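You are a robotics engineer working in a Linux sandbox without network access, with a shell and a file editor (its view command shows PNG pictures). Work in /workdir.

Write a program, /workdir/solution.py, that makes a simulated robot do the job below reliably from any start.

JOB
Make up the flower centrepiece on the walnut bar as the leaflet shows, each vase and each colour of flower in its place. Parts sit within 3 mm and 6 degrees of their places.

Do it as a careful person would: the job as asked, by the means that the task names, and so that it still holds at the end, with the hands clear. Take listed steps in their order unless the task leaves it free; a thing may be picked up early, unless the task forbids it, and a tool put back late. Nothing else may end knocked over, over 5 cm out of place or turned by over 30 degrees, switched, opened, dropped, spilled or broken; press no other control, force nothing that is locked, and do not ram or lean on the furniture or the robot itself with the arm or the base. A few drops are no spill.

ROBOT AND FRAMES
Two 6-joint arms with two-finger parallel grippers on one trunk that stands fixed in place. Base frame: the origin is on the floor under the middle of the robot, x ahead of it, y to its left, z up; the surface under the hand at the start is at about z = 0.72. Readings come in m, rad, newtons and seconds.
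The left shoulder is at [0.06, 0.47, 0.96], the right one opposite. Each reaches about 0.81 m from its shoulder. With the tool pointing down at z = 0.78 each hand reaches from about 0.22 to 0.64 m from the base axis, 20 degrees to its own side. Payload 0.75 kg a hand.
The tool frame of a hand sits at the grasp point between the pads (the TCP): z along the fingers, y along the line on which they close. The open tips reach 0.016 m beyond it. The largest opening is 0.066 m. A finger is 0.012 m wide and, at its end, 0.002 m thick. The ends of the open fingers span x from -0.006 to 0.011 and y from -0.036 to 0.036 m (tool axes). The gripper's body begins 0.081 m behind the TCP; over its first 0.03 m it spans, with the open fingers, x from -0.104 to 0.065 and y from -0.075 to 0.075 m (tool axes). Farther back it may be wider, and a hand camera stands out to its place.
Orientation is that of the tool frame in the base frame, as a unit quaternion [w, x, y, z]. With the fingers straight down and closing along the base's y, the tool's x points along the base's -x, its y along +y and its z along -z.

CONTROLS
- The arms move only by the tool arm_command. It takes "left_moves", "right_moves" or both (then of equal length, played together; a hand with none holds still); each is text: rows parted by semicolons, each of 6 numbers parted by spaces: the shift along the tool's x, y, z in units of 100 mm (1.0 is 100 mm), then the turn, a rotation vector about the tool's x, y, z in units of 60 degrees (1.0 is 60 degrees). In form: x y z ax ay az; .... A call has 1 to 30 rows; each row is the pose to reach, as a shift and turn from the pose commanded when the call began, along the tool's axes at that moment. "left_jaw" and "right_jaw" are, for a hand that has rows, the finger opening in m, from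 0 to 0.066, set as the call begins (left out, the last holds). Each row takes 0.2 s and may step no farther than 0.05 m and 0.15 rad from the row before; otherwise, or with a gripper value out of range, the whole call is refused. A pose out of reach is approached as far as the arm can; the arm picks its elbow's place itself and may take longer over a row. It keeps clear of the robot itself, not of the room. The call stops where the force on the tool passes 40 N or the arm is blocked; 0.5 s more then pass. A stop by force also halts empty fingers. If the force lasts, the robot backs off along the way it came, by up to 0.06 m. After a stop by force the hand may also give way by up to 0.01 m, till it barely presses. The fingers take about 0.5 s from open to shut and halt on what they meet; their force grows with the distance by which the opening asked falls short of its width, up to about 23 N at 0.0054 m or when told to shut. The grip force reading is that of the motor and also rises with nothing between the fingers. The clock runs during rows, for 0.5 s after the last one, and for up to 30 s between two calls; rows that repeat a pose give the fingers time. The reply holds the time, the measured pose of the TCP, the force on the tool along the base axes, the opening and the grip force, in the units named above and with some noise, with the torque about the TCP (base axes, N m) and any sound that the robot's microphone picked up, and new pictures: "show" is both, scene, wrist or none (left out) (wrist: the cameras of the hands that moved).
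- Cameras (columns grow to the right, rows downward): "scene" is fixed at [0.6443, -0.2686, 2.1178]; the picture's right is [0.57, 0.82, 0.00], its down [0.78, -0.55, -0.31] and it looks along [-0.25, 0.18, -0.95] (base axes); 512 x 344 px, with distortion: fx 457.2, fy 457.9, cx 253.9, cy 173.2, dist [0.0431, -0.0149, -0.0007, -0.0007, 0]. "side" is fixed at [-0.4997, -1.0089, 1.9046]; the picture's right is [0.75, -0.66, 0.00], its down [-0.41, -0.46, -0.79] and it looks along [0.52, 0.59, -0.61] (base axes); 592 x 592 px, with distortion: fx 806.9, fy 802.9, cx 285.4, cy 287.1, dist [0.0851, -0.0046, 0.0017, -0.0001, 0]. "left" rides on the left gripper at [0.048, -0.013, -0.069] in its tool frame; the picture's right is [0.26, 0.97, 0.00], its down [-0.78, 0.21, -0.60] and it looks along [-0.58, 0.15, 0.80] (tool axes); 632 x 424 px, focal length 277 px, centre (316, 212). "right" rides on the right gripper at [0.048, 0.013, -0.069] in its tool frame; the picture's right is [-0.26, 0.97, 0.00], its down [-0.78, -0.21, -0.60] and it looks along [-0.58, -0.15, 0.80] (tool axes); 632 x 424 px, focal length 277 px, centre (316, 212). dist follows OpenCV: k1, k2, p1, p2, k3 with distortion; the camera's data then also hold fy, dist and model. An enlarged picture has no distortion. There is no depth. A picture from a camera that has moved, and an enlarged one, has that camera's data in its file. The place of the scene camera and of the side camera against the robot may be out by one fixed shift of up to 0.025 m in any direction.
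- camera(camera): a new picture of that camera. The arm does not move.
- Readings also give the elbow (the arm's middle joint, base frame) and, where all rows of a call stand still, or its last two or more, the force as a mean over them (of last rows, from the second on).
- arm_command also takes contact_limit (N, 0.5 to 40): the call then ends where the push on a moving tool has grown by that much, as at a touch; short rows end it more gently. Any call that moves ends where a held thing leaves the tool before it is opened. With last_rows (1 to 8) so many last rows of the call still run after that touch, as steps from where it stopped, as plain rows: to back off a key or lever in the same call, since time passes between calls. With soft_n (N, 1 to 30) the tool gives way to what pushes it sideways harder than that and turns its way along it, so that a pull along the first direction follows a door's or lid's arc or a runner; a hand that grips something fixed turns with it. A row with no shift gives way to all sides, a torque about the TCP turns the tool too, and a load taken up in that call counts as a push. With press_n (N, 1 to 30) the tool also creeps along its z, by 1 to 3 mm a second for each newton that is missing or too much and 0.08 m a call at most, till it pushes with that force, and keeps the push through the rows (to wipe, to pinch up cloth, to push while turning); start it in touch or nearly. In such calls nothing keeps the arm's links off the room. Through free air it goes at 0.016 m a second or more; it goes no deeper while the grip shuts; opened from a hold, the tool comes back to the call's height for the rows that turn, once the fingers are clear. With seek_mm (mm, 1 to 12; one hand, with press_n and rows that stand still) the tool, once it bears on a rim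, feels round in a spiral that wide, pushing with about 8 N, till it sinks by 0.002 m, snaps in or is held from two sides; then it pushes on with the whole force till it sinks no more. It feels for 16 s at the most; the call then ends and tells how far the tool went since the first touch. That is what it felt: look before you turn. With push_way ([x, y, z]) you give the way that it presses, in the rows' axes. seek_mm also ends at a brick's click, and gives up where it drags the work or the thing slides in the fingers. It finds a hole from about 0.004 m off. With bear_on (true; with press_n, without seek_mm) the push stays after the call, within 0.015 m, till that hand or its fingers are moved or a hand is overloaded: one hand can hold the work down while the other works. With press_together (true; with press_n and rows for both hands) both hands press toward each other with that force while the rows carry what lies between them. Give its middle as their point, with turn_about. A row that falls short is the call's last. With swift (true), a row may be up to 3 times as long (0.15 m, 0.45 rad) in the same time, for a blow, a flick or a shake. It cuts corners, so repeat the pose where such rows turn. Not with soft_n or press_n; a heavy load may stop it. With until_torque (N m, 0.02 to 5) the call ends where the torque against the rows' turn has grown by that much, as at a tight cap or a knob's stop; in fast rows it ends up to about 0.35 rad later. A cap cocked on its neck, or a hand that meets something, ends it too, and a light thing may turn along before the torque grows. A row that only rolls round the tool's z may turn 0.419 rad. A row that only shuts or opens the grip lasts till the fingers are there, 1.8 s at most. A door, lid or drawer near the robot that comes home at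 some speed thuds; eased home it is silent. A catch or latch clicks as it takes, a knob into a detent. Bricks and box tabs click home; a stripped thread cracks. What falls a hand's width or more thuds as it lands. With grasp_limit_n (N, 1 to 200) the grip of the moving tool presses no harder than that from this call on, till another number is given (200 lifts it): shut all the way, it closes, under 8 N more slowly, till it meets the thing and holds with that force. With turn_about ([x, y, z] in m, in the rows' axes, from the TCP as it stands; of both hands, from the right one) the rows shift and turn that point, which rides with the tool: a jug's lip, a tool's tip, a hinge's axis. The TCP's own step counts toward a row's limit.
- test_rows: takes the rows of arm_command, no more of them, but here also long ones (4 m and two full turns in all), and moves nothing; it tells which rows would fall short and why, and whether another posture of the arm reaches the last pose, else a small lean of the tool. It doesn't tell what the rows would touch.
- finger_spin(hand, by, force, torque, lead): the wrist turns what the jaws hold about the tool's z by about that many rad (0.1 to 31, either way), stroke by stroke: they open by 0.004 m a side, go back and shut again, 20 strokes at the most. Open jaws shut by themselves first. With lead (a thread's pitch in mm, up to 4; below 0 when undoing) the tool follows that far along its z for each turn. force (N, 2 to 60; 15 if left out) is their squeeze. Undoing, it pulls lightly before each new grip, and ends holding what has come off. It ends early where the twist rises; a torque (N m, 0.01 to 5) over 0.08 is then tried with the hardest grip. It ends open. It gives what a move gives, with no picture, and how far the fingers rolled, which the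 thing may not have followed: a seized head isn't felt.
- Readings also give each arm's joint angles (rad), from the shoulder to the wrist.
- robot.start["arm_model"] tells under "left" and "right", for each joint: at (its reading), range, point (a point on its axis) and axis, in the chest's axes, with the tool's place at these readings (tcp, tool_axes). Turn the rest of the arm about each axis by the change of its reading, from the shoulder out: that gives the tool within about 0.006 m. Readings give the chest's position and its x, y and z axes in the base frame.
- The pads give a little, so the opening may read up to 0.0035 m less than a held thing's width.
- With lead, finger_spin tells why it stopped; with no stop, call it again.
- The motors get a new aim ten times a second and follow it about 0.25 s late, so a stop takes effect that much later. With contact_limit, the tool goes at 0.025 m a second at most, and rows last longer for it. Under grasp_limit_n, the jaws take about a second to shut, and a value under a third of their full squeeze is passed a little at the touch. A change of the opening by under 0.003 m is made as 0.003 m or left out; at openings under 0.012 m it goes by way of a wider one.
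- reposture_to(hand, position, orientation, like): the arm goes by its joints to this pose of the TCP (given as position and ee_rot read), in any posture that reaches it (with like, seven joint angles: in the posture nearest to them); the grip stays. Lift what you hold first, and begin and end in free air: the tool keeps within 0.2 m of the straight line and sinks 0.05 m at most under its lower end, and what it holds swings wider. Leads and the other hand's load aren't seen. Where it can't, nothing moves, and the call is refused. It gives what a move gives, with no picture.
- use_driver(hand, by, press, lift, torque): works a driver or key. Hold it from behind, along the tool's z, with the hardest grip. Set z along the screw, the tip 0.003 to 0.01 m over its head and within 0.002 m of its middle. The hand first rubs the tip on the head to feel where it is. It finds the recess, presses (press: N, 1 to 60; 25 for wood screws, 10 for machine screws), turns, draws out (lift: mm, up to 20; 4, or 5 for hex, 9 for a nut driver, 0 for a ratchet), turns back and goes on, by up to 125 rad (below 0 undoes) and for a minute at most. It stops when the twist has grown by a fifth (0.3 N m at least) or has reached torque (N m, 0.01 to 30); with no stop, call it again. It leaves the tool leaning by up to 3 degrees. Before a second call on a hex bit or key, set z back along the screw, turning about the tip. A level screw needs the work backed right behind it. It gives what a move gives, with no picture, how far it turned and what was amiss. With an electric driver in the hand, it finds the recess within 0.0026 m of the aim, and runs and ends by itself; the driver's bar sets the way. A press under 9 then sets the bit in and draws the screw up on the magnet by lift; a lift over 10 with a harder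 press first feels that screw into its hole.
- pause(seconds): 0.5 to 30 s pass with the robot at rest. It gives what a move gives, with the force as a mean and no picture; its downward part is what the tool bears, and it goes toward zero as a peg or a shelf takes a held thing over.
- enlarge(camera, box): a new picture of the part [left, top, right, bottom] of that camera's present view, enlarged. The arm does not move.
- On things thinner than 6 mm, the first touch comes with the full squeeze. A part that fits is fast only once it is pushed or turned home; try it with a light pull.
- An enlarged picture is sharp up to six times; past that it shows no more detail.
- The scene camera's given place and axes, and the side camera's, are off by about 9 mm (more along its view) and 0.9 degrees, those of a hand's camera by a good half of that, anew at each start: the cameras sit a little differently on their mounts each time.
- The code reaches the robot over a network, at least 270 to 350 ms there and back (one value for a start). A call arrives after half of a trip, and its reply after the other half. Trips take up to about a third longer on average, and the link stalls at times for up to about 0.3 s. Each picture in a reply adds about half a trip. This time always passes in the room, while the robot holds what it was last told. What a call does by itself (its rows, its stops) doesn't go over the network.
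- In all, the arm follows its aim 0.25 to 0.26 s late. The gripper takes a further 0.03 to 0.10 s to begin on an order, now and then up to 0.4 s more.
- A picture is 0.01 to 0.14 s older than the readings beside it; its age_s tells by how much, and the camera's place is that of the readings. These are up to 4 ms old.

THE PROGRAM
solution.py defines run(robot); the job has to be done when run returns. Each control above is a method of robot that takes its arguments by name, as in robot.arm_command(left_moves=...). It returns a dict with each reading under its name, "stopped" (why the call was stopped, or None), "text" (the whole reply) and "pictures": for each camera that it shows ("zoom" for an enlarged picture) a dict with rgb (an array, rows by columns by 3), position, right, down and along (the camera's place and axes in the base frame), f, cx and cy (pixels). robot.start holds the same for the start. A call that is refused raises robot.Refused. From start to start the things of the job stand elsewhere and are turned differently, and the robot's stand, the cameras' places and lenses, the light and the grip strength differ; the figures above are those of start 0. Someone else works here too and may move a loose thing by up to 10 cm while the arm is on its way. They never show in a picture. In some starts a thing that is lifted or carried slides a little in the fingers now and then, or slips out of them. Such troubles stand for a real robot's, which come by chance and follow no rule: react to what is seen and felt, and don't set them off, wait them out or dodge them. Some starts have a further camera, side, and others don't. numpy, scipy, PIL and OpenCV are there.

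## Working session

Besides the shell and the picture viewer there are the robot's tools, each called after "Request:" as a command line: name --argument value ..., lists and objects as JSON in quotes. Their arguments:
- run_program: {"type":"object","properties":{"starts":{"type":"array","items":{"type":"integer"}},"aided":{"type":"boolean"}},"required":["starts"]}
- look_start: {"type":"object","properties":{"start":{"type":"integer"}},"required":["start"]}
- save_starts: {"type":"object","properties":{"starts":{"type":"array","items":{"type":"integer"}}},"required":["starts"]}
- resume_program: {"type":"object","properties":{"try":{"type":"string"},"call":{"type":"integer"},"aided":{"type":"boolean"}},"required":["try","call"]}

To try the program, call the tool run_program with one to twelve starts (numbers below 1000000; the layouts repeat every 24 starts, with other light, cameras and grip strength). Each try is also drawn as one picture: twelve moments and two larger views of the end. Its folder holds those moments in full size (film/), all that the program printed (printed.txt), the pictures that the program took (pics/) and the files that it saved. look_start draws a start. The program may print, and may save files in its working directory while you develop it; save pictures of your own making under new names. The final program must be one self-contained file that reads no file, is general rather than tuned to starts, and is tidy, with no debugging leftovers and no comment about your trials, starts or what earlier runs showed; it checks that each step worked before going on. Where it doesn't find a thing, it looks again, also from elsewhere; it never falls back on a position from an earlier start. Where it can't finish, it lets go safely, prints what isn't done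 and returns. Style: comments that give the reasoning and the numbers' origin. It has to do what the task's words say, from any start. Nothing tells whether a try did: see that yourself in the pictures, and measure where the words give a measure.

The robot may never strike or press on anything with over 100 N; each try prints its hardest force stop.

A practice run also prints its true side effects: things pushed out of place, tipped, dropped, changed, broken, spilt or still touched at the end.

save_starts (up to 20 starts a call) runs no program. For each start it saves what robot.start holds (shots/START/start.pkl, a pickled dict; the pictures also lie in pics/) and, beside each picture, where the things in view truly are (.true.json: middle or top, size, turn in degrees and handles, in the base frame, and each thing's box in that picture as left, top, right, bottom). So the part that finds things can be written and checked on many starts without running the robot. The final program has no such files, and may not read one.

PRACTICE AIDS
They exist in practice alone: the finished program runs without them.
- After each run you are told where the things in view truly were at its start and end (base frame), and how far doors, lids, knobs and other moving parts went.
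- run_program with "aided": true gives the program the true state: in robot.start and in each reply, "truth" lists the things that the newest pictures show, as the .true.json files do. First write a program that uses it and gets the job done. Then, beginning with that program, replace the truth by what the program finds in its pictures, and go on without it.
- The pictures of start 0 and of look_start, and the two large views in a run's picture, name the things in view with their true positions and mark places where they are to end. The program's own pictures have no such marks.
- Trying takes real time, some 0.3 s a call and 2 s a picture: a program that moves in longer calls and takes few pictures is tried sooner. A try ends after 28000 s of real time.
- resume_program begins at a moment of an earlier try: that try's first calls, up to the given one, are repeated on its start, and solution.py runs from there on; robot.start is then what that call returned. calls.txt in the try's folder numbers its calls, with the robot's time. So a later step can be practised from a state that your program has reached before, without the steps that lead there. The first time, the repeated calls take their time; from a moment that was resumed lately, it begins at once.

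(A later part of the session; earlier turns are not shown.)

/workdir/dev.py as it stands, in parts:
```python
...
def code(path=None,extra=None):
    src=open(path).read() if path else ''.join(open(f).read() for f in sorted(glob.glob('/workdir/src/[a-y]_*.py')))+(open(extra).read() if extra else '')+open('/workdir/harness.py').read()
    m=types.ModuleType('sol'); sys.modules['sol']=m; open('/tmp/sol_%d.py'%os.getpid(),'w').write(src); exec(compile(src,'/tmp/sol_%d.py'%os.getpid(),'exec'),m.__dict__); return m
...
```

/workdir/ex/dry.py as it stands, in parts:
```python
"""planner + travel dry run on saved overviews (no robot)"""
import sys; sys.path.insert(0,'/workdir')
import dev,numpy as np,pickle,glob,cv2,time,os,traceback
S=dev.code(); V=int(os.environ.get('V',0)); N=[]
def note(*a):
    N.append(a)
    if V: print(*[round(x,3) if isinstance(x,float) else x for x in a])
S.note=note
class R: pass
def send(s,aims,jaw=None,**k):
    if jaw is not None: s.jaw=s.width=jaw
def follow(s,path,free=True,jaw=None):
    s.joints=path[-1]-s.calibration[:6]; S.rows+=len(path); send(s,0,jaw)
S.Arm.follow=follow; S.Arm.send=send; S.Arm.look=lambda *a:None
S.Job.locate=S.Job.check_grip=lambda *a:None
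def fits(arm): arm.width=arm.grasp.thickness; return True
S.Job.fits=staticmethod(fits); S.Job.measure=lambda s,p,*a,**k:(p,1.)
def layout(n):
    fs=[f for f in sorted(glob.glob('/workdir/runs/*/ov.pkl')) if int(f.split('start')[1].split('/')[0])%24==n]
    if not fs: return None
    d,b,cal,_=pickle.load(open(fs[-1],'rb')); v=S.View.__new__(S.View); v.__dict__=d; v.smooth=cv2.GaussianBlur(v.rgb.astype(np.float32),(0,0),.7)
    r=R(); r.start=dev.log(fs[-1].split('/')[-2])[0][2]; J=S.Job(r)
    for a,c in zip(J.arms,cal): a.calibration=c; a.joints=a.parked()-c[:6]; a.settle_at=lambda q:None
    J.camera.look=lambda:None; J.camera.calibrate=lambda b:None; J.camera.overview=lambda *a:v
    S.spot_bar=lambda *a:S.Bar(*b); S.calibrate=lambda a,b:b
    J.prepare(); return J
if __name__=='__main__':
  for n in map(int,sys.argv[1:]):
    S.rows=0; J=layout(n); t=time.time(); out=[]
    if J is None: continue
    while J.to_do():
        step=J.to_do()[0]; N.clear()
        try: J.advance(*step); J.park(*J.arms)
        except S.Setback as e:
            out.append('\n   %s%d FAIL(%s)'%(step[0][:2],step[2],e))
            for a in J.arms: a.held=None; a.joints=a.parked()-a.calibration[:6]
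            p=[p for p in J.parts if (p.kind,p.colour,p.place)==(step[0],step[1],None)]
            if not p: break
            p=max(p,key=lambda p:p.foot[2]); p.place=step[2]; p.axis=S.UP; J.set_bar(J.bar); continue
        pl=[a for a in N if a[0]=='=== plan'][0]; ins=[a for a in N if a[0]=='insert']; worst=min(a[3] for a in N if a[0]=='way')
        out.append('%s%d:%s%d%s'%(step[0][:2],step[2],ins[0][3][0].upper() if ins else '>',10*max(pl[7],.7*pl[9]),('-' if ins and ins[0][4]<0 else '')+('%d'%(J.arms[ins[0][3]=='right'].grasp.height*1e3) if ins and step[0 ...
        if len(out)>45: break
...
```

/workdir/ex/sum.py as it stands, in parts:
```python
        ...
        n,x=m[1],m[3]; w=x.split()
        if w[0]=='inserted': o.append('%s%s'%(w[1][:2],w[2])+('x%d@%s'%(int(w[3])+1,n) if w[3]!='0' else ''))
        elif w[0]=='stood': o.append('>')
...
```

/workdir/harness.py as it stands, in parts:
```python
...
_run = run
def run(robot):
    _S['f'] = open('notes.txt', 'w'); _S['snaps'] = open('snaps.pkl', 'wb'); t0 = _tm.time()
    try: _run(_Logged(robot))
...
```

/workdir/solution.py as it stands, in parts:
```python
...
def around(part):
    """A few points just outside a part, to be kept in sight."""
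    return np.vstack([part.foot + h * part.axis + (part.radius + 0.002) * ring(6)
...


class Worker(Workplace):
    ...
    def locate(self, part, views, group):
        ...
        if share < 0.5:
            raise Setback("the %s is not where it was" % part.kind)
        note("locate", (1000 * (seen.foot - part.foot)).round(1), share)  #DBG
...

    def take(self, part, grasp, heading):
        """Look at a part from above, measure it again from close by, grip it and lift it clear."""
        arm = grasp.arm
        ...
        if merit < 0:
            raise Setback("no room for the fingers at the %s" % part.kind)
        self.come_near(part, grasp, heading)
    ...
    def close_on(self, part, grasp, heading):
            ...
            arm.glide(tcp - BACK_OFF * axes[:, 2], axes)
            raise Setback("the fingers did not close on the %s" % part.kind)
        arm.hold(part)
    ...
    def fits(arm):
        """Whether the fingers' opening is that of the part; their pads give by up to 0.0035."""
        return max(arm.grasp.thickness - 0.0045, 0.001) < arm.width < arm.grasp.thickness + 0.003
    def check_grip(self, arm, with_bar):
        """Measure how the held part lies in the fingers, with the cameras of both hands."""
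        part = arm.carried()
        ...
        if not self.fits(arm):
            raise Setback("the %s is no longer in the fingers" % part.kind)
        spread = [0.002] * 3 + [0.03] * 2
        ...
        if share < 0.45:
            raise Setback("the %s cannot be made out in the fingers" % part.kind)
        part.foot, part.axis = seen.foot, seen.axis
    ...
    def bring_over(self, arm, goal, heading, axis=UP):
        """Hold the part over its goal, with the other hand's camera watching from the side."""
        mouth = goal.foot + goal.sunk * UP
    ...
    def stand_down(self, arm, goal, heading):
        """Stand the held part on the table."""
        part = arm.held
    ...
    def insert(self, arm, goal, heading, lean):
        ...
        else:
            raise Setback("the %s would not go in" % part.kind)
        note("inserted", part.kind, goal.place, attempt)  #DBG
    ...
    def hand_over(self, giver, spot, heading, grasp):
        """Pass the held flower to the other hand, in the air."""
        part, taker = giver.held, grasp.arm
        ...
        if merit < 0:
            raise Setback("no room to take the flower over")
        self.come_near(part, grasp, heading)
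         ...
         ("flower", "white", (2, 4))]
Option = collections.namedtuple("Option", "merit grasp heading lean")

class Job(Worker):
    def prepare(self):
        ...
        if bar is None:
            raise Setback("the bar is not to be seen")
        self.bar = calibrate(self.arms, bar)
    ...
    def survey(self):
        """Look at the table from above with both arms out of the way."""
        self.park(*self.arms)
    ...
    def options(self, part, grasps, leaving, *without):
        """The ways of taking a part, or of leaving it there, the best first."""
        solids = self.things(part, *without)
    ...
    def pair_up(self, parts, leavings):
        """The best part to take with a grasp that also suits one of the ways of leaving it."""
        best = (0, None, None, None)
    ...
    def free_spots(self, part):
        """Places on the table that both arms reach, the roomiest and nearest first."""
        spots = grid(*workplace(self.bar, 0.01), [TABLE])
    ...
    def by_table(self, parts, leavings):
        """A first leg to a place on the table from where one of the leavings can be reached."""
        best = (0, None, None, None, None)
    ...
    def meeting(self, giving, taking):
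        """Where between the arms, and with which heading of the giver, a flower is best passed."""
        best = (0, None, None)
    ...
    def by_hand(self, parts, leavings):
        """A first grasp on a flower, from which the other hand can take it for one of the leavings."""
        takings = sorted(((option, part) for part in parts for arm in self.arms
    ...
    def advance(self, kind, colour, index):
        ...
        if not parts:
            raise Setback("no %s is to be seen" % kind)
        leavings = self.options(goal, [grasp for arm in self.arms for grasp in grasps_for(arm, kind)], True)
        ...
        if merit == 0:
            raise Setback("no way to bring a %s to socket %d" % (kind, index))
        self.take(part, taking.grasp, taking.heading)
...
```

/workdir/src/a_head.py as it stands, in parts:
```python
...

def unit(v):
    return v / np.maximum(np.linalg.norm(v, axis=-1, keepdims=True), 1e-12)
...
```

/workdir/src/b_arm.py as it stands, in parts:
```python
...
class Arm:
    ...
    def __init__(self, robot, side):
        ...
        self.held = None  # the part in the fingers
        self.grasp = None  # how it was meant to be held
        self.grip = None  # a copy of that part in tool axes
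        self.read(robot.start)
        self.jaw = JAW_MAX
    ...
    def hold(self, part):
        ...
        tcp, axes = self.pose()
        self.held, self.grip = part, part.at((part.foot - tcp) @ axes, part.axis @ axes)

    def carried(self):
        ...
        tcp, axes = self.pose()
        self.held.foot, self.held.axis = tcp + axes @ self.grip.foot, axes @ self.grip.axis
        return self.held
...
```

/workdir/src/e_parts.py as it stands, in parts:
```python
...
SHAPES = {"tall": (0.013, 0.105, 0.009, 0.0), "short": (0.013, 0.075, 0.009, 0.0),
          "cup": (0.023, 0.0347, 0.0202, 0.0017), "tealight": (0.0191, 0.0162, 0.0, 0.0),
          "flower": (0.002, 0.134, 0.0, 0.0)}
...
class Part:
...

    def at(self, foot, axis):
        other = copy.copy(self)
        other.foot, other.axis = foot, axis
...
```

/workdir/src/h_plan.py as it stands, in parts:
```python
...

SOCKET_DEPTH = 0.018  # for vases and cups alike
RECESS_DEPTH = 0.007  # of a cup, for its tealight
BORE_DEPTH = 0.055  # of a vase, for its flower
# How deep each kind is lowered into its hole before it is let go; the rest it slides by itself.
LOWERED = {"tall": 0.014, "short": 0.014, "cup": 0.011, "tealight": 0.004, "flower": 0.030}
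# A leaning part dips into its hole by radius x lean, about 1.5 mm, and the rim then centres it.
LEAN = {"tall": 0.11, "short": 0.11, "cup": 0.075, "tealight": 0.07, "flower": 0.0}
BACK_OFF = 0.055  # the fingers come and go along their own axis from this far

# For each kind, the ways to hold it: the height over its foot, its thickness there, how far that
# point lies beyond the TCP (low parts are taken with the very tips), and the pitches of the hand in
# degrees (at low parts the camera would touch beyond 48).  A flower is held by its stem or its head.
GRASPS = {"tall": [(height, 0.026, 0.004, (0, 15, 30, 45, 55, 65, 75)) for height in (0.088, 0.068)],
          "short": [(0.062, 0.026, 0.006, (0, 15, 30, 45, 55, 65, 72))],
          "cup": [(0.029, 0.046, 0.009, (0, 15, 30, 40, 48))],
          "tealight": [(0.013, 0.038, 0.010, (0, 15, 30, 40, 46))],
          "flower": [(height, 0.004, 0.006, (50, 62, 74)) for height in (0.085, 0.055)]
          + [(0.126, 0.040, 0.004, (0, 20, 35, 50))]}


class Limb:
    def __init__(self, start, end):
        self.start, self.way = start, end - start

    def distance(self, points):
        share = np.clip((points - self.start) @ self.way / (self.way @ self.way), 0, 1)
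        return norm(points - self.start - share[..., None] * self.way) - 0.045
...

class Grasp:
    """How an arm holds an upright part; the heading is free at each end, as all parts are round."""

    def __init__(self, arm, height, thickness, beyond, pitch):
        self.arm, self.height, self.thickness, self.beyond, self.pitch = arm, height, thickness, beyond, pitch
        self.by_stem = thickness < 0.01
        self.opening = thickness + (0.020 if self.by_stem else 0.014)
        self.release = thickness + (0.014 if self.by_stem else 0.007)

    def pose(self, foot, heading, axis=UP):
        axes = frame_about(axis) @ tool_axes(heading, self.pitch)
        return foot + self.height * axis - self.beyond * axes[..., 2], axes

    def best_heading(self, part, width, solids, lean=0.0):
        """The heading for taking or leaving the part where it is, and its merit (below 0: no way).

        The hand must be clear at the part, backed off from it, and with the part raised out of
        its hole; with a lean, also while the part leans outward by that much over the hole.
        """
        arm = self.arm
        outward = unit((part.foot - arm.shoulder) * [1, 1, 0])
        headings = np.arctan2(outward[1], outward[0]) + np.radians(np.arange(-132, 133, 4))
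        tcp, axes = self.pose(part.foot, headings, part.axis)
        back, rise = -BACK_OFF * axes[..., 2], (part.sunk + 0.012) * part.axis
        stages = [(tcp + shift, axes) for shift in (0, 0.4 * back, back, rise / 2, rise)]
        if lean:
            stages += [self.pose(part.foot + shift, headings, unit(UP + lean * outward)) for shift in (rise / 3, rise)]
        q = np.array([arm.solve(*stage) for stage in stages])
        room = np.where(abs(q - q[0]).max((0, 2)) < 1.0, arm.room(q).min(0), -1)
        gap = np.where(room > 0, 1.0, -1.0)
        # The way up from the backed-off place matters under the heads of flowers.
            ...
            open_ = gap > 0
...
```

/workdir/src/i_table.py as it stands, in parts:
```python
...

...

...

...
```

View /workdir/v/m.png

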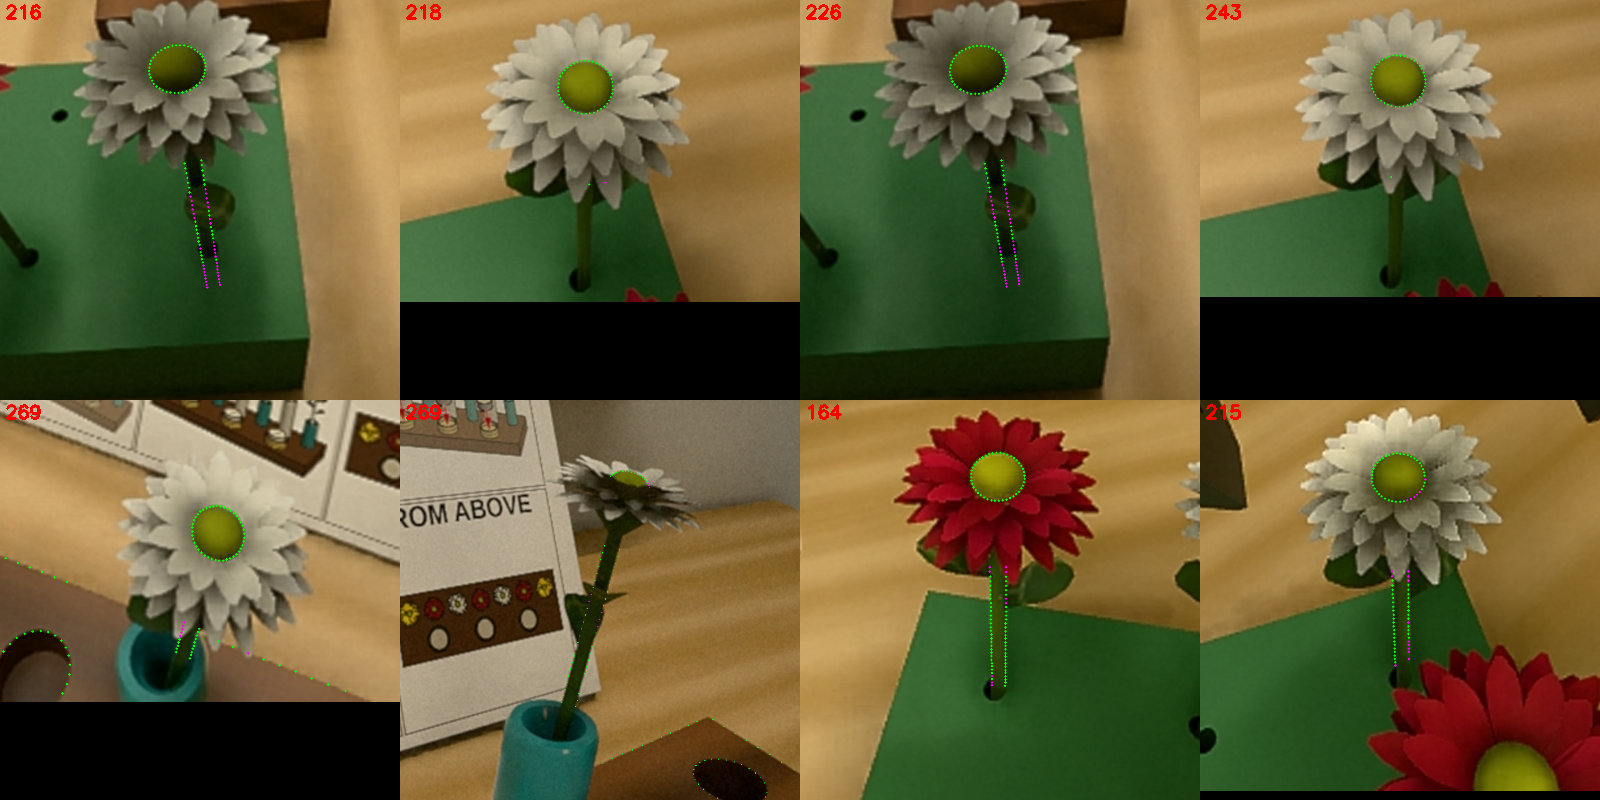

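```bash
cd /workdir && python3 - <<'E'
from dev import sub
s=open('src/h_plan.py').read()
i=s.index('SOCKET_DEPTH'); j=s.index('class Limb')
s=s[:i]+'''SOCKET_DEPTH = 0.018  # for vases and cups alike
RECESS_DEPTH = 0.0075  # of a cup, for its tealight
BORE_DEPTH = 0.063  # of a vase, for its flower
# How deep each kind is lowered into its hole before it is let go; the rest it slides by itself.
LOWERED = {"tall": 0.014, "short": 0.014, "cup": 0.011, "tealight": 0.004, "flower": BORE_DEPTH}
# A leaning part dips into its hole by radius x lean, about 1.5 mm, and the rim then centres it.
LEAN = {"tall": 0.11, "short": 0.11, "cup": 0.075, "tealight": 0.07, "flower": 0.0}
# A stem has a round end and 5 mm of play in its vase, so a flower always leans on the rim: by 4.5
# degrees if its foot is in the middle, by 9 if that has slid to the wall.  So it is stood in the
# middle, already leaning back most of the way.
FLOWER_LEAN = 0.05
BACK_OFF = 0.055  # the fingers come and go along their own axis from this far

# For each kind, the ways to hold it: the height over its foot, its thickness there, how far that
# point lies beyond the TCP (low parts are taken with the very tips), and the pitches of the hand in
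# degrees (at the last one the camera nearly touches).  A tealight is held so high that the tips'
# lowest corners end level with the cup's rim.  A flower is held by its stem or by its head.
GRASPS = {"tall": [(0.088, 0.026, 0.004, (0, 15, 30, 45, 55, 65, 75)), (0.068, 0.026, 0.004, (30, 45, 55, 65, 75))],
          "short": [(0.062, 0.026, 0.006, (0, 15, 30, 45, 55, 65, 72)), (0.066, 0.026, 0.010, (56, 62, 68, 74))],
          "cup": [(0.028, 0.046, 0.009, (0, 15, 30, 40, 48, 56))],
          "tealight": [(0.0135, 0.038, 0.010, (0,)), (0.0148, 0.038, 0.010, (15,)), (0.0158, 0.038, 0.010, (30, 40, 50))],
          "flower": [(height, 0.004, 0.006, (50, 62, 74)) for height in (0.088, 0.055)]
          + [(0.126, 0.040, 0.004, (0, 20, 35, 50))]}


'''+s[j:]
i=s.index('class Grasp')
s=s[:i]+'''class Grasp:
    """How an arm holds a part; the heading is free at each end, as all parts are round."""

    def __init__(self, arm, height, thickness, beyond, pitch):
        self.arm, self.height, self.thickness, self.beyond = arm, height, thickness, beyond
        self.name = (arm.side, height, pitch)
        self.axis = UP @ tool_axes(0, np.radians(pitch))  # the part's axis and foot in tool axes
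        self.foot = beyond * UP - height * self.axis
        self.worth = 1 - 0.0017 * pitch - 20 * (beyond - 0.004)  # steep and deep grips are firmest
        self.by_stem = thickness < 0.01
        self.opening = thickness + (0.020 if self.by_stem else 0.014)
        self.release = thickness + (0.014 if self.by_stem else 0.008)

    def pose(self, foot, heading, axis=UP):
        """The hand's pose that puts the part there, with the fingers toward the heading."""
        axes = frame_about(self.axis).T
        axes = frame_about(axis) @ turn(2, heading + np.pi / 2 - np.arctan2(axes[1, 1], axes[0, 1])) @ axes
        return foot - axes @ self.foot, axes

    def best_heading(self, part, width, solids, lean=0.0, headings=np.radians(np.arange(-180, 180, 4))):
        """The heading for taking or leaving the part where it is, and its merit (below 0: no way).

        The hand must be clear at the part, backed off from it, and with the part raised out of
        its hole; with a lean, also while the part leans outward by that much over the hole.
        """
        arm = self.arm
        tcp, axes = self.pose(part.foot, headings, part.axis)
        back, rise = -BACK_OFF * axes[..., 2], part.way_out()
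        stages = [(tcp + shift, axes) for shift in (0, 0.4 * back, back, rise / 2, rise)]
        if lean:
            leaning = unit(UP + lean * unit((part.foot - arm.shoulder) * [1, 1, 0]))
            stages += [self.pose(part.foot + shift, headings, leaning) for shift in (rise / 3, rise)]
        q = np.array([arm.solve(*stage) for stage in stages])
        room = np.where(abs(q - q[0]).max((0, 2)) < 1.0, arm.room(q).min(0), -1)
        gap = np.where(room > 0, 1.0, -1.0)
        # The way up from the backed-off place matters under the heads of flowers.
        upward = [arm.solve(tcp + back + height * UP, axes) for height in (0.025, 0.05)]
        for stage, postures in enumerate(list(q) + upward):
            open_ = gap > 0
            if open_.any():
                shut = 3 <= stage < len(q)
                gap[open_] = np.minimum(gap[open_], clearance(arm, postures[open_], self.thickness if shut else width,
                                                              solids + [part] * (self.by_stem and not shut)))
        merit = np.minimum(gap / 0.007, 1.0) - 0.1 + 0.2 * np.minimum(gap / 0.02, 1.0)
        ease = (0.5 + 0.5 * np.minimum(room / 0.35, 1)) * (1 - 0.03 * abs(q[0, :, 5]))
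        merit = np.where(merit > 0, merit * ease, -1)
        return merit.max(), headings[merit.argmax()]


def grasps_for(arm, kind):
    return [Grasp(arm, *where, pitch) for *where, pitches in GRASPS[kind] for pitch in pitches]
'''
open('src/h_plan.py','w').write(s)
sub('src/e_parts.py','''    def at(self, foot, axis):
        other''','''    def way_out(self):
        """The shift that takes it out of its hole, or off what it lies on."""
        return (self.sunk + 0.013) * (self.axis if self.sunk else UP)

    def at(self, foot, axis):
        other''')
sub('src/b_arm.py','''        self.grasp = None  # how it was meant to be held
        self.grip = None  # a copy of that part in tool axes
''','''        self.grasp = None  # how it lies there
''')
sub('src/b_arm.py','''        self.held, self.grip = part, part.at((part.foot - tcp) @ axes, part.axis @ axes)
''','''        self.held, self.grasp.foot, self.grasp.axis = part, (part.foot - tcp) @ axes, part.axis @ axes
''')
sub('src/b_arm.py','tcp + axes @ self.grip.foot, axes @ self.grip.axis','tcp + axes @ self.grasp.foot, axes @ self.grasp.axis')
sub('src/i_table.py','part_points(arm.grip) if','part_points(arm.held.at(arm.grasp.foot, arm.grasp.axis)) if')
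sub('src/i_table.py','''        part.sunk, part.place = depth, index
        return part
''','''        part.sunk, part.place = depth, index
        if kind == "flower":
            part.foot += 0.0005 * self.bar.axes[:, 1]
            part.axis = unit(UP + FLOWER_LEAN * self.bar.axes[:, 1])
        return part
''')
sub('src/i_table.py','''        self.bar = bar
        placed = [part for part in self.parts if part.place is not None]
        bar.filled = tuple(part.place for part in placed)
        for part in placed:
            part.foot = self.seat(part.kind, part.place).foot
''','''        placed = [part for part in self.parts if part.place is not None]
        for part in placed:
            part.foot = part.foot + bar.socket(part.place) - self.bar.socket(part.place)
        self.bar, bar.filled = bar, tuple(part.place for part in placed)
''')
sub('src/i_table.py','0.0022 / max(height, part.height - height))','0.0022 / max(height, part.height - height, part.radius))')
s=open('src/i_table.py').read()
i=s.index('    def measure(')
s=s[:i]+'''    def measure(self, part, views, spread, socket=None, reaches=(5, 3, 2, 2)):
        """Fit a part to pictures; spread is that of its shift and tip.  If a socket is named, the
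        bar and what already stands in that socket are fitted with it.

        Each camera is given the little freedom that the calibration leaves.  Returns the part as
        measured and the share of its outline that agreed.
        """
        snap("measure", self, part, views, spread, socket, reaches)  #DBG
        bar = self.bar
        models = [(part, lambda x: part.moved(x[:5]), [0, 1, 2, 3, 4])]
        if socket is not None:
            models.append((bar, lambda x: bar.moved(x[5:8]), [5, 6, 7]))
            for under in [p for p in self.parts if p.place == socket and p.kind != part.kind][:1]:
                models.append((under, lambda x: under.at(under.foot + bar.moved(x[5:8]).socket(socket)
                                                         - bar.socket(socket), under.axis), [5, 6, 7]))
        sights = []
        for (thing, model, unknowns), (i, view) in itertools.product(models, enumerate(views)):
            own = list(range(8 + 6 * i, 14 + 6 * i))
            sights.append(Sight(lambda x, v=view, k=own, m=model: (v.nudged(x[k]), m(x)),
                                unknowns + own, self.hidden_from(view, thing)))
        freedom = [[0.0004 if view.arm.held else 0.0008] * 3 + [0.002] * 3 for view in views]
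        spread = np.r_[spread, 0.002, 0.002, 0.004, np.ravel(freedom)]
        x, _ = fit(sights, np.zeros(len(spread)), spread, reaches)
        counts = np.array([sight.agreement(x) for sight in sights])
        note("measure", part.kind, counts.tolist(), (1000 * x[:5 if socket is None else 8]).round(1))  #DBG
        _S['last'] = sights, x  #DBG
        if socket is not None:
            agreed, shown = counts[len(views):].sum(0)
            if shown > 60 and agreed < 0.4 * shown:
                raise Setback("the bar is not where it was")
            self.set_bar(bar.moved(x[5:8]))
        agreed, shown = counts[:len(views)].sum(0)
        return part.moved(x[:5]), agreed / max(shown, 30)
'''
open('src/i_table.py','w').write(s)
E
cat > src/j_skills.py <<'E'


# ------------------------------------------------------------------------- taking and placing

WIDE = (10, 6, 4, 3, 2, 2)  # reaches in pixels for a fit that may start 3 mm off
NO_SHIFT = np.zeros((1, 3))


def around(part):
    """A few points just outside a part, to be kept in sight."""
    return np.vstack([part.foot + h * part.axis + (part.radius + 0.002) * ring(6) @ frame_about(part.axis).T
                      for h in np.linspace(part.sunk + 0.004, part.height + 0.002, 3)])


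def level_shifts(most):
    steps = np.arange(-most, most + 0.0001, 0.001)
    return grid(steps, steps, [0])


class Worker(Workplace):
    def locate(self, part, views, group):
        """Measure a part at rest.  Its group shares the error that the scene camera left."""
        found = self.search(views, [group], level_shifts(0.014))
        seen, tip = found[group.index(part)], 0.002
        if part.kind == "flower":  # from above only its head was seen, and it leans by 3 degrees
            seen, tip = self.search_tips(views, seen, HEART_HEIGHT, 0.075, level_shifts(0.004)), 0.03
        seen, share = self.measure(seen, views, [0.003, 0.003, 0.0007, tip, tip])
        if share < 0.55:
            raise Setback("the %s is not where it was" % part.kind)
        note("locate", (1000 * (seen.foot - part.foot)).round(1), share)  #DBG
        for known, moved in zip(group, found):
            known.foot = moved.foot
        part.foot, part.axis = seen.foot, seen.axis

    def take(self, part, grasp, heading):
        """Look at a part from above, measure it again from close by, grip it and lift it clear."""
        arm = grasp.arm
        # A thin stem shows only its bearing, so the first look at it is from another side.
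        flower = part.kind == "flower"
        first = self.watch(arm, around(part), heading + flower * np.pi / 2, 0.9)
        self.locate(part, [first], [p for p in self.parts if p is part or p.place is None and part.place is None
                                    and norm(p.foot - part.foot) < 0.13])
        merit, heading = grasp.best_heading(part, grasp.opening, self.things(part))
        note("take", part.kind, grasp.name, np.degrees(heading).round(), merit)  #DBG
        if merit < 0:
            raise Setback("no room for the fingers at the %s" % part.kind)
        self.come_near(part, grasp, heading)
        self.locate(part, [arm.look()] + [first] * flower, [part])
        self.close_on(part, grasp, heading)
        part.place = None
        self.set_bar(self.bar)
        tcp, axes = arm.pose()
        arm.glide(tcp + part.way_out(), axes, 0.005, free=not part.sunk)
        part.sunk = 0.0

    def come_near(self, part, grasp, heading):
        tcp, axes = grasp.pose(part.foot, heading, part.axis)
        self.travel(grasp.arm, grasp.arm.solve(tcp - BACK_OFF * axes[:, 2], axes), jaw=grasp.opening)

    def close_on(self, part, grasp, heading):
        arm = grasp.arm
        tcp, axes = grasp.pose(part.foot, heading, part.axis)
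        arm.home_in(tcp - 0.8 * BACK_OFF * axes[:, 2], axes, 0.002, tries=3)
        arm.glide(tcp, axes, 0.006)
        arm.home_in(tcp, axes, 0.0012)
        arm.set_jaw(0)
        note("shut", (1000 * (arm.pose()[0] - tcp) @ axes).round(1), arm.width)  #DBG
        arm.grasp = copy.copy(grasp)
        if not self.fits(arm):
            self.back_off(arm, grasp.opening)
            raise Setback("the fingers did not close on the %s" % part.kind)
        arm.hold(part)
        arm.grasp.foot[1] -= (arm.grasp.foot + grasp.height * arm.grasp.axis)[1]  # the fingers centre it

    @staticmethod
    def fits(arm):
        """Whether the fingers' opening is that of the part; their pads give by up to 0.0035."""
        return max(arm.grasp.thickness - 0.0045, 0.0005) < arm.width < arm.grasp.thickness + 0.003

    @staticmethod
    def back_off(arm, opening):
        arm.set_jaw(opening)
        tcp, axes = arm.pose()
        arm.glide(tcp - BACK_OFF * axes[:, 2], axes)

    def both_views(self, arm, part):
        middle = part.foot + (part.sunk + min((part.height - part.sunk) / 2, 0.04)) * part.axis
        return [arm.look(), self.other(arm).look(middle, 0.14)]

    def check_grip(self, arm, socket=None):
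        """Measure how the held part lies in the fingers, with the cameras of both hands."""
        views = self.both_views(arm, arm.carried())
        part = arm.carried()
        if not self.fits(arm):
            raise Setback("the %s is no longer in the fingers" % part.kind)
        spread = [0.002] * 3 + [0.03] * 2
        best = self.measure(part, views, spread, socket, WIDE)
        if best[1] < 0.78:  # the pads may have tipped it
            found = self.search_tips(views, part, arm.grasp.height, 0.12, NO_SHIFT)
            best = max(best, self.measure(found, views, spread, socket), key=lambda m: m[1])
        if best[1] < 0.72:  # it may have slid between the pads and turned about the line that joins them
            tcp, axes = arm.pose()
            pivot = tcp + arm.grasp.beyond * axes[:, 2]
            turns = [from_rotvec(angle * axes[:, 1]) for angle in sorted(np.arange(-0.9, 0.91, 0.025), key=abs)]
            steps = np.arange(-0.021, 0.0211, 0.001)
            found, = self.search(views, [[part.at(pivot + r @ (part.foot - pivot), r @ part.axis)] for r in turns],
                                 grid(steps, [0], steps) @ axes.T)
            best = max(best, self.measure(found, views, spread, socket), key=lambda m: m[1])
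        if best[1] < 0.45:
            raise Setback("the %s cannot be made out in the fingers" % part.kind)
        slid = norm(best[0].foot - part.foot) > 0.004 or angle_between(best[0].axis, part.axis) > 0.09
        part.foot, part.axis = best[0].foot, best[0].axis
        arm.hold(part)
        return slid

    def bring_over(self, arm, goal, heading, axis=UP):
        """Hold the part over its goal, with the other hand's camera watching from the side."""
        mouth = goal.foot + goal.sunk * UP
        # The gap allows for a part that has slid down in the fingers on the way.
        self.travel(arm, arm.solve(*arm.grasp.pose(mouth + 0.022 * UP, heading, axis)))
        targets = np.vstack([mouth + h * UP + (goal.radius + 0.003) * ring(6) for h in (0.003, 0.018, 0.03)])
        self.watch(self.other(arm), targets, heading + np.pi / 2, 0.45)
        if self.check_grip(arm, goal.place):
            raise Replan()

    def let_go(self, arm):
        arm.carried()
        arm.held = None
        self.back_off(arm, arm.grasp.release)

    @staticmethod
    def set_down(arm, level):
        """Lower the held part till its foot bears lightly on that level: 2 mm on is about 0.3 N."""
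        drop = arm.carried().foot[2] - level + 0.002
        arm.follow(arm.shifted(arm.grasp.foot, np.linspace(0.2, 1, 5)[:, None] * -drop * UP, (0, 1, 1)), free=False)

    def stand_down(self, arm, goal, heading):
        """Stand the held part on the table."""
        part = arm.held
        self.bring_over(arm, goal, heading)
        arm.glide(*arm.grasp.pose(goal.foot + 0.005 * UP, heading), 0.004)
        arm.home_in(*arm.grasp.pose(goal.foot + 0.005 * UP, heading), 0.002, arm.grasp.foot, 4)
        self.set_down(arm, TABLE)
        note("stood", (1000 * (arm.carried().foot - goal.foot)).round(1), np.degrees(part.axis[:2]).round(1))  #DBG
        self.let_go(arm)
        part.foot[2], part.axis = TABLE, UP

    def insert(self, arm, goal, heading, lean):
        """Put the held vase, cup or tealight into its hole.

        The play is less than the arm's own scatter.  So the part is leant, its low edge is dipped
        into the hole a little short of the far wall and slid against that wall with about 1 N;
        the rim centres it and it drops in.  Only then is it stood upright and lowered.
        """
        part, grasp = arm.held, arm.grasp
        way = np.sign(lean) * unit((goal.foot - arm.shoulder) * [1, 1, 0])
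        axis = unit(UP + abs(lean) * way)
        depth = LOWERED[part.kind]
        self.bring_over(arm, goal, heading, axis)

        def mouth():
            return self.seat(part.kind, goal.place).foot + goal.sunk * UP

        def state(tag):  #DBG
            F = turn(2, arm.q[0])  #DBG
            note(tag, (1000 * (arm.carried().foot - mouth()) @ F).round(1), np.degrees(part.axis @ F)[:2].round(1))  #DBG
        note("insert", part.kind, goal.place, arm.side, lean, arm.q.round(2))  #DBG
        for attempt in range(5):
            arm.glide(*grasp.pose(mouth() + 0.006 * UP - 0.0025 * way, heading, axis), 0.004)
            if self.check_grip(arm, goal.place):
                raise Replan()
            arm.home_in(*grasp.pose(mouth() + 0.005 * UP - 0.0025 * way, heading, axis), [0.001, 0.0005, 0.002],
                        grasp.foot, 14)
            state("home")  #DBG
            down = (mouth()[2] - 0.0065 - arm.carried().foot[2]) * UP
            shifts = [share * down for share in (0.2, 0.4, 0.6, 0.8, 1, 1)]
            shifts += [down + slide * way for slide in np.linspace(0.0006, 0.006, 10)]
            arm.follow(arm.shifted(grasp.foot, shifts, (0, 1, 1)), free=False)
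            state("slid")  #DBG
            if (mouth() - arm.carried().foot)[2] > 0.002:
                if part.kind != "tealight":  # which has play enough to lie down by itself
                    arm.glide(*grasp.pose(mouth() - depth * UP, heading), 0.003, free=False)
                    state("upright")  #DBG
                part.sunk = (mouth() - arm.carried().foot)[2]
                self.check_grip(arm, goal.place)
                state("seen")  #DBG
                off = arm.carried().foot - mouth()
                if off[2] < -0.4 * depth and norm(off[:2]) < 0.0025 and part.axis[2] > np.cos(0.1 + LEAN["tealight"] * (depth < 0.01)):
                    note("inserted", part.kind, goal.place, attempt)  #DBG
                    return
            part.sunk = 0.0
            tcp, axes = arm.pose()
            arm.glide(tcp + (mouth()[2] + 0.008 - arm.carried().foot[2]) * part.axis, axes, 0.003, free=False)
        raise Setback("the %s would not go in" % part.kind)

    def plant(self, arm, goal, heading):
        """Lower the held flower into its vase and stand its foot in the middle of the bottom."""
        part, grasp = arm.held, arm.grasp
        self.bring_over(arm, goal, heading)

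        def over(height, axis):
            return grasp.pose(self.seat("flower", goal.place).foot + height * UP, heading, axis)

        def state(tag):  #DBG
            note(tag, (1000 * (arm.carried().foot - self.seat("flower", goal.place).foot) @ self.bar.axes).round(1), np.degrees(part.axis @ self.bar.axes)[:2].round(1))  #DBG
        note("insert", part.kind, goal.place, arm.side, 0, arm.q.round(2))  #DBG
        arm.glide(*over(BORE_DEPTH + 0.008, UP), 0.004)
        if self.check_grip(arm, goal.place):
            raise Replan()
        arm.home_in(*over(BORE_DEPTH + 0.006, UP), 0.0015, grasp.foot, 6)
        arm.glide(*over(0.006, goal.axis), 0.005)
        state("lowered")  #DBG
        part.sunk = BORE_DEPTH - 0.006
        self.check_grip(arm, goal.place)
        state("seen")  #DBG
        off = arm.carried().foot - self.seat("flower", goal.place).foot
        if norm(off[:2]) > 0.006 or off[2] > 0.02:
            tcp, axes = arm.pose()
            part.sunk = 0.0
            arm.glide(tcp + (BORE_DEPTH + 0.01) * UP, axes, 0.005, free=False)
            raise Setback("the stem missed the vase")
        arm.home_in(*over(0.004, goal.axis), [0.0006, 0.0006, 0.002], grasp.foot, 14)
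        state("home")  #DBG
        self.set_down(arm, goal.foot[2])
        state("down")  #DBG
        note("inserted", part.kind, goal.place, 0)  #DBG

    def judge(self, part, views):
        """Measure a part that was left at its place, and note whether it sits as it should."""
        goal = self.seat(part.kind, part.place)
        part.sunk = goal.sunk
        if part.kind == "flower":
            found = self.search_tips(views, part.at(goal.foot, UP), BORE_DEPTH, 0.18, level_shifts(0.006))
        else:
            found = self.search_tips(views, part.at(goal.foot, UP), 0, 0.24, grid([0], [0], np.arange(0, 0.016, 0.001)))
        seen, share = self.measure(found, views, [0.002, 0.002, 0.002, 0.05, 0.05], part.place)
        off, tilt = seen.foot - self.seat(part.kind, part.place).foot, angle_between(seen.axis, UP)
        note("END", part.kind, part.place, (1000 * off @ self.bar.axes).round(1), np.degrees(seen.axis @ self.bar.axes)[:2].round(1), share)  #DBG
        if share < 0.5:
            return False
        # The job allows 3 mm and 6 degrees; the rest is left for the error of this measurement.
        part.seated = abs(off[2]) < 0.002 and norm(off[:2]) < 0.0025 and tilt < np.radians(5.5)
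        if part.seated and part.kind != "flower":
            seen = self.seat(part.kind, part.place)
        part.foot, part.axis = seen.foot, seen.axis
        return True

    def hand_over(self, giver, spot, heading, grasp):
        """Pass the held flower to the other hand, in the air."""
        part, taker = giver.held, grasp.arm
        self.travel(giver, giver.solve(*giver.grasp.pose(spot, heading)))
        self.watch(taker, around(giver.carried()), heading + np.pi / 2, 0.35)
        if self.check_grip(giver):
            raise Replan()
        giver.home_in(*giver.grasp.pose(spot, heading), 0.004, tries=2)
        merit, heading = grasp.best_heading(giver.carried(), grasp.opening, self.things(part) + arm_solids(giver))
        note("hand over", merit, grasp.name, giver.grasp.name)  #DBG
        if merit < 0:
            raise Setback("no room to take the flower over")
        self.come_near(part, grasp, heading)
        if self.check_grip(giver):
            raise Replan()
        self.close_on(part, grasp, heading)
        self.let_go(giver)
E
cat > src/k_job.py <<'E'


# ------------------------------------------------------------------------------------- the job

# The leaflet's steps: the kind of part, its colour, and the sockets that it goes to.
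STEPS = [("tall", None, (1, 3, 5)), ("short", None, (0, 2, 4, 6)), ("cup", None, (7, 8, 9)),
         ("tealight", None, (7, 8, 9)), ("flower", "red", (3, 1, 5)), ("flower", "yellow", (0, 6)),
         ("flower", "white", (2, 4))]
Option = collections.namedtuple("Option", "merit grasp heading lean")


class Job(Worker):
    def __init__(self, robot):
        super().__init__(robot)
        self.table = None  # an outline within which there surely is table
        self.blame = collections.Counter()  # for the part at hand: what has been tried in vain
        self.trying = None

    def prepare(self):
        for arm in self.arms:
            arm.settle_at(arm.parked())
        bar = spot_bar(self.camera.look())
        if bar is None:
            raise Setback("the bar is not to be seen")
        self.bar = calibrate(self.arms, bar)
        self.camera.calibrate(self.bar)
        self.survey()
        # The table's edges are not known, but it surely lies between the things that stand on it.
        corners = [self.bar.top + self.bar.axes @ (BAR_HALF * [x, y, 0]) for x in (-1, 1) for y in (-1, 1)]
        feet = [part.foot + part.radius * out for part in self.parts for out in ring(8)]
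        self.table = cv2.convexHull(np.array(corners + feet, np.float32)[:, :2].copy())

    def holder(self):
        return next((arm for arm in self.arms if arm.held), None)

    def survey(self):
        """Look at the table from above with both arms out of the way."""
        self.park(*self.arms)
        known = [part for part in self.parts if part.place is not None] + [arm.held for arm in self.arms if arm.held]
        loose = [part.top for part in self.parts if part not in known]
        for points in [loose + [self.bar.top]] * bool(loose) + [None]:
            view = self.camera.overview(self.bar, points)
            self.block = spot_block(view, self.bar) or self.block
            self.leaflet = self.leaflet or spot_leaflet(view, self.bar)
            self.parts = known + spot_parts(view, self.bar, self.block, known)
            if len(self.parts) == 20:
                break
        note("survey", points is None, len(self.parts), dict(collections.Counter(p.colour or p.kind for p in self.parts if p.place is None)))  #DBG
        self.view = view  #DBG

    def options(self, part, grasps, leaving, *without):
        """The ways of taking a part, or of leaving it there, the best first."""
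        holder = self.holder()
        if holder and part is holder.held:
            return [Option(1.0, grasp, None, 0.0) for grasp in grasps if grasp is holder.grasp]
        solids = self.things(part, holder and holder.held, *without)
        lean = 0.0
        if leaving and part.place is not None:
            lean, depth = LEAN[part.kind], LOWERED[part.kind]
            part = part.at(part.foot + (part.sunk - depth) * UP, part.axis)
            part.sunk = depth
        found = []
        for grasp in grasps:
            # Leaning inward needs less reach, but the part drops in less surely.
            for sign, worth in ((1, 1.0), (-1, 0.6))[:1 + bool(lean)]:
                merit, heading = grasp.best_heading(part, grasp.release if leaving else grasp.opening, solids, sign * lean)
                if merit > 0:
                    worth *= grasp.worth * 0.75 ** self.blame[grasp.name]
                    found.append(Option(worth * merit, grasp, heading, sign * lean))
                if merit > 0.6:
                    break
        return sorted(found, key=lambda option: -option.merit)

    def grasps(self, kind):
        """The grasps to be had at once: the one that a hand has on the part, or else all."""
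        holder = self.holder()
        return [holder.grasp] if holder else [grasp for arm in self.arms for grasp in grasps_for(arm, kind)]

    def pair_up(self, parts, leavings):
        """The best part to take with a grasp that also suits one of the ways of leaving it."""
        best = (0, None, None, None)
        for leaving in leavings:
            for part in parts:
                if leaving.merit > best[0] + 0.03:
                    for taking in self.options(part, [leaving.grasp], False):
                        merit = min(leaving.merit, taking.merit + 0.1)
                        if merit > best[0]:
                            best = (merit, part, taking, leaving)
        return best

    def free_spots(self, part):
        """Places on the table that both arms reach, the roomiest and nearest first."""
        spots = grid(*workplace(self.bar, 0.01), [TABLE])
        spots = spots[[cv2.pointPolygonTest(self.table, tuple(spot[:2]), True) > 0.004 for spot in spots]]
        room = nearest(self.things(), spots + 0.008 * UP) - part.radius
        far = np.max([norm((spots - arm.shoulder)[:, :2]) for arm in self.arms], 0)
        merit = np.where(room > 0.012, np.minimum(room, 0.045) - 0.3 * far, -np.inf)
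        while merit.max() > -np.inf:
            spot = spots[merit.argmax()]
            yield Part(part.kind, spot)
            merit[norm(spots - spot) < 0.025] = -np.inf

    def by_table(self, parts, leavings):
        """A first leg to a place on the table from where one of the leavings can be reached."""
        best = (0, None, None, None, None)
        for spot in itertools.islice(self.free_spots(parts[0]), 8):
            second = self.pair_up([spot], leavings)[0]
            if second > best[0]:
                first = self.pair_up(parts, self.options(spot, self.grasps(spot.kind), True))
                if min(first[0], second) > best[0]:
                    best = (min(first[0], second),) + first[1:] + (spot,)
            if best[0] > 0.8 * min(leavings[0].merit, 0.8):
                break
        return best

    def meeting(self, giving, taking):
        """Where between the arms, and with which heading of the giver, a flower is best passed."""
        best, solids = (0, None, None), self.things(giving.arm.held)
        for spot in grid([0.36, 0.44, 0.29], [0], [0.80, 0.86]):
            flower = Part("flower", spot)
            if nearest(solids, part_points(flower)).min() > 0.025:
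                merit, heading = giving.best_heading(flower, giving.release, solids)
                if merit > best[0]:
                    giver = arm_solids(giving.arm, giving.arm.solve(*giving.pose(spot, heading)), giving.release)
                    merit = min(merit, taking.best_heading(flower, taking.opening, solids + giver)[0])
                    best = max(best, (merit, spot, heading), key=lambda m: m[0])
            if best[0] > 0.6:
                break
        return best

    def by_hand(self, parts, leavings):
        """A first grasp on a flower, from which the other hand can take it for one of the leavings."""
        pairs = [(min(leaving.merit, taking.merit + 0.1), part, taking, leaving)
                 for part in parts for taking in self.options(part, self.grasps("flower"), False)
                 for leaving in leavings if taking.grasp.arm is not leaving.grasp.arm
                 and abs(taking.grasp.height - leaving.grasp.height) > 0.025]
        best, met = (0, None, None, None, None, None), {}
        for merit, part, taking, leaving in sorted(pairs, key=lambda p: -p[0]):
            key = taking.grasp.name, leaving.grasp.name
            if merit > best[0] + 0.05 and key not in met and len(met) < 16:
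                met[key], spot, heading = self.meeting(taking.grasp, leaving.grasp)
                if met[key] > 0 and min(merit, met[key] + 0.1) > best[0]:
                    best = (min(merit, met[key] + 0.1), part, taking, leaving, spot, heading)
        return best

    def advance(self, kind, colour, index):
        """One move toward filling that socket: take a part, pass it on, or put it in."""
        snap("advance", self, kind, colour, index)  #DBG
        goal, holder = self.seat(kind, index), self.holder()
        alike = [part for part in self.parts if (part.kind, part.colour) == (kind, colour)]
        askew = [part for part in alike if part.place == index]
        parts = [holder.held] if holder else askew or [part for part in alike if part.place is None]
        if not parts:
            raise Setback("no %s is to be seen" % kind)
        leavings = self.options(goal, [grasp for arm in self.arms for grasp in grasps_for(arm, kind)], True, *askew)
        direct = self.pair_up(parts, self.options(goal, [holder.grasp], True) if holder else leavings)
        relay = (0,)
        if leavings and direct[0] < 0.6 * leavings[0].merit:
            relay = (self.by_hand if kind == "flower" else self.by_table)(parts, leavings)
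        plan = direct if direct[0] >= 0.7 ** (1 + self.blame["relay"]) * relay[0] else relay
        merit, part, taking, leaving = plan[:4]
        note("=== plan", kind, colour, index, "held" if holder else "free", leavings and leavings[0].merit, "direct", direct[0], "relay", relay[0])  #DBG
        if merit == 0:
            raise Setback("no way to bring a %s to socket %d" % (kind, index))
        self.trying = taking.grasp.name
        if not holder:
            self.take(part, taking.grasp, taking.heading)
        elif plan is direct:
            self.put_in(holder, goal, leaving)
        else:
            if kind == "flower":
                self.hand_over(holder, *plan[4:], leaving.grasp)
            else:
                self.stand_down(holder, plan[4], leaving.heading)
            self.blame["relay"] += 1

    def put_in(self, arm, goal, leaving):
        part = arm.held
        if part.kind == "flower":
            self.plant(arm, goal, leaving.heading)
        else:
            self.insert(arm, goal, leaving.heading, leaving.lean)
        self.let_go(arm)
        part.place, part.sunk = goal.place, goal.sunk
        self.set_bar(self.bar)
        if not self.judge(part, self.both_views(arm, goal)):
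            part.seated = True
        if not part.seated:
            raise Setback("the %s does not sit right" % part.kind)

    def to_do(self):
        done = [(part.kind, part.place) for part in self.parts if part.seated]
        return [(kind, colour, index) for kind, colour, places in STEPS for index in places if (kind, index) not in done]

    def recover(self):
        """Forget a part that has left the fingers; the next survey looks for it."""
        for arm in self.arms:
            if arm.held and not self.fits(arm):
                if not self.other(arm).held:
                    self.parts.remove(arm.held)
                arm.held = None

    def fill(self, step):
        """Work at one socket until it is filled; tells whether that came about."""
        self.blame.clear()
        setbacks, upset = 0, False
        for _ in range(40):
            try:
                if upset or not self.holder():
                    self.survey()
                upset, self.trying = False, None
                self.advance(*step)
            except Replan:
                note("REPLAN")  #DBG
            except (Setback, self.robot.Refused) as setback:
                note("SETBACK", setback)  #DBG
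                self.blame[self.trying] += 1
                self.recover()
                setbacks, upset = setbacks + 1, True
            if step not in self.to_do() or setbacks > 5:
                break
        return step not in self.to_do()


def run(robot):
    job = Job(robot)
    job.prepare()
    dump(job)  #DBG
    while job.to_do() and job.fill(job.to_do()[0]):
        pass
    job.park(*job.arms)
    print("left", len(job.to_do()))
E
python3 - <<'E'
import sys; sys.path.insert(0,'/workdir')
from dev import sub
sub('src/a_head.py','def unit(v):','''class Replan(Exception):
    """The held part does not lie in the fingers as the plan assumed."""


def unit(v):''')
sub('harness.py',"def run(robot):\n    _S['f']","def run(robot):\n    _S['f']")
open('/workdir/ex/dry.py','w').write('''"""planner + travel dry run on saved overviews (no robot)"""
import sys; sys.path.insert(0,'/workdir')
import dev,numpy as np,pickle,glob,cv2,time,os,traceback
S=dev.code(); V=int(os.environ.get('V',0)); N=[]
def note(*a):
    N.append(a)
    if V: print(*[round(x,3) if isinstance(x,float) else x for x in a])
S.note=note
class R: Refused=KeyError
def send(s,aims,jaw=None,**k):
    if jaw is not None: s.jaw=s.width=jaw
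def follow(s,path,free=True,jaw=None):
    s.joints=path[-1]-s.calibration[:6]; S.rows+=len(path); send(s,0,jaw)
S.Arm.follow=follow; S.Arm.send=send; S.Arm.look=lambda *a:None; S.rows=0
S.Job.locate=S.Job.check_grip=lambda *a:None
def fits(arm): arm.width=arm.grasp.thickness; return True
def judge(s,p,v):
    g=s.seat(p.kind,p.place); p.foot,p.axis,p.seated=g.foot,S.unit(S.UP+1.5*(g.axis-S.UP)),True; return True
S.Job.fits=staticmethod(fits); S.Job.judge=judge
def layout(n):
    fs=[f for f in sorted(glob.glob('/workdir/runs/*/ov.pkl')) if int(f.split('start')[1].split('/')[0])%24==n]
    if not fs: return None
    d,b,cal,_=pickle.load(open(fs[-1],'rb')); v=S.View.__new__(S.View); v.__dict__=d; v.smooth=cv2.GaussianBlur(v.rgb.astype(np.float32),(0,0),.7)
    r=R(); r.start=dev.log(fs[-1].split('/')[-2])[0][2]; J=S.Job(r)
    for a,c in zip(J.arms,cal): a.calibration=c; a.joints=a.parked()-c[:6]; a.settle_at=lambda q:None
    J.camera.look=lambda *a:None; J.camera.calibrate=lambda b:None; J.camera.overview=lambda *a:v; J.find_bar=lambda:None
    S.spot_bar=lambda *a:S.Bar(*b); S.calibrate=lambda a,b:b
    J.prepare(); J.survey=lambda:J.park(*J.arms); return J
if __name__=='__main__':
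  for n in map(int,sys.argv[1:]):
    S.rows=0; J=layout(n); t=time.time(); out=[]
    if J is None: continue
    while J.to_do():
        step=J.to_do()[0]; N.clear(); ok=J.fill(step)
        sb=['{%s}'%a[1] for a in N if a[0]=='SETBACK']
        if not ok:
            out.append('\\n   %s%d FAIL %s'%(step[0][:2],step[2],sb[0]))
            p=[a.held for a in J.arms if a.held] or [p for p in J.parts if (p.kind,p.colour,p.place)==(step[0],step[1],None)]
            for a in J.arms: a.held=None; a.joints=a.parked()-a.calibration[:6]
            if not p: break
            p=p[0]; p.place=step[2]; judge(J,p,0); J.set_bar(J.bar); continue
        pl=[a for a in N if a[0]=='=== plan']; ins=[a for a in N if a[0]=='insert'][-1]; worst=min(a[3] for a in N if a[0]=='way')
        g=J.arms[ins[3]=='right'].grasp.name
        out.append('%s%d:%s%s%d%s%s%s%s'%(step[0][:2],step[2],'>'*sum(a[0]=='stood' for a in N)+'h'*sum(a[0]=='hand over' for a in N),ins[3][0].upper(),10*pl[-1][7],'-'*(ins[4]<0),'s'*(step[0]=='flower' and g[1]<.1),'!'*(worst<-.003),''.join(sb)))
    print(n,J.bar.place.round(2),'%ds %d rows'%(time.time()-t,S.rows),' '.join(out),flush=True)
''')
E
export OMP_NUM_THREADS=1; (python3 ex/dry.py 3 7 > /tmp/a.txt 2>&1 & python3 ex/dry.py 20 1 > /tmp/b.txt 2>&1; wait); cat /tmp/a.txt /tmp/b.txt
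```

```text
Traceback (most recent call last):
  File "/workdir/ex/dry.py", line 44, in <module>
    out.append('%s%d:%s%s%d%s%s%s%s'%(step[0][:2],step[2],'>'*sum(a[0]=='stood' for a in N)+'h'*sum(a[0]=='hand over' for a in N),ins[3][0].upper(),10*pl[-1][7],'-'*(ins[4]<0),'s'*(step[0]=='flower' and g[1]<.1),'!'*(worst<-.003),''.join(sb)))
                                                                                                                                                                                                                    ~~~^^~~~~~~~~~~~~
TypeError: can't multiply sequence by non-int of type 'numpy.bool'
Traceback (most recent call last):
  File "/workdir/ex/dry.py", line 44, in <module>
    out.append('%s%d:%s%s%d%s%s%s%s'%(step[0][:2],step[2],'>'*sum(a[0]=='stood' for a in N)+'h'*sum(a[0]=='hand over' for a in N),ins[3][0].upper(),10*pl[-1][7],'-'*(ins[4]<0),'s'*(step[0]=='flower' and g[1]<.1),'!'*(worst<-.003),''.join(sb)))
                                                                                                                                                                                                                    ~~~^^~~~~~~~~~~~~
TypeError: can't multiply sequence by non-int of type 'numpy.bool'
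```

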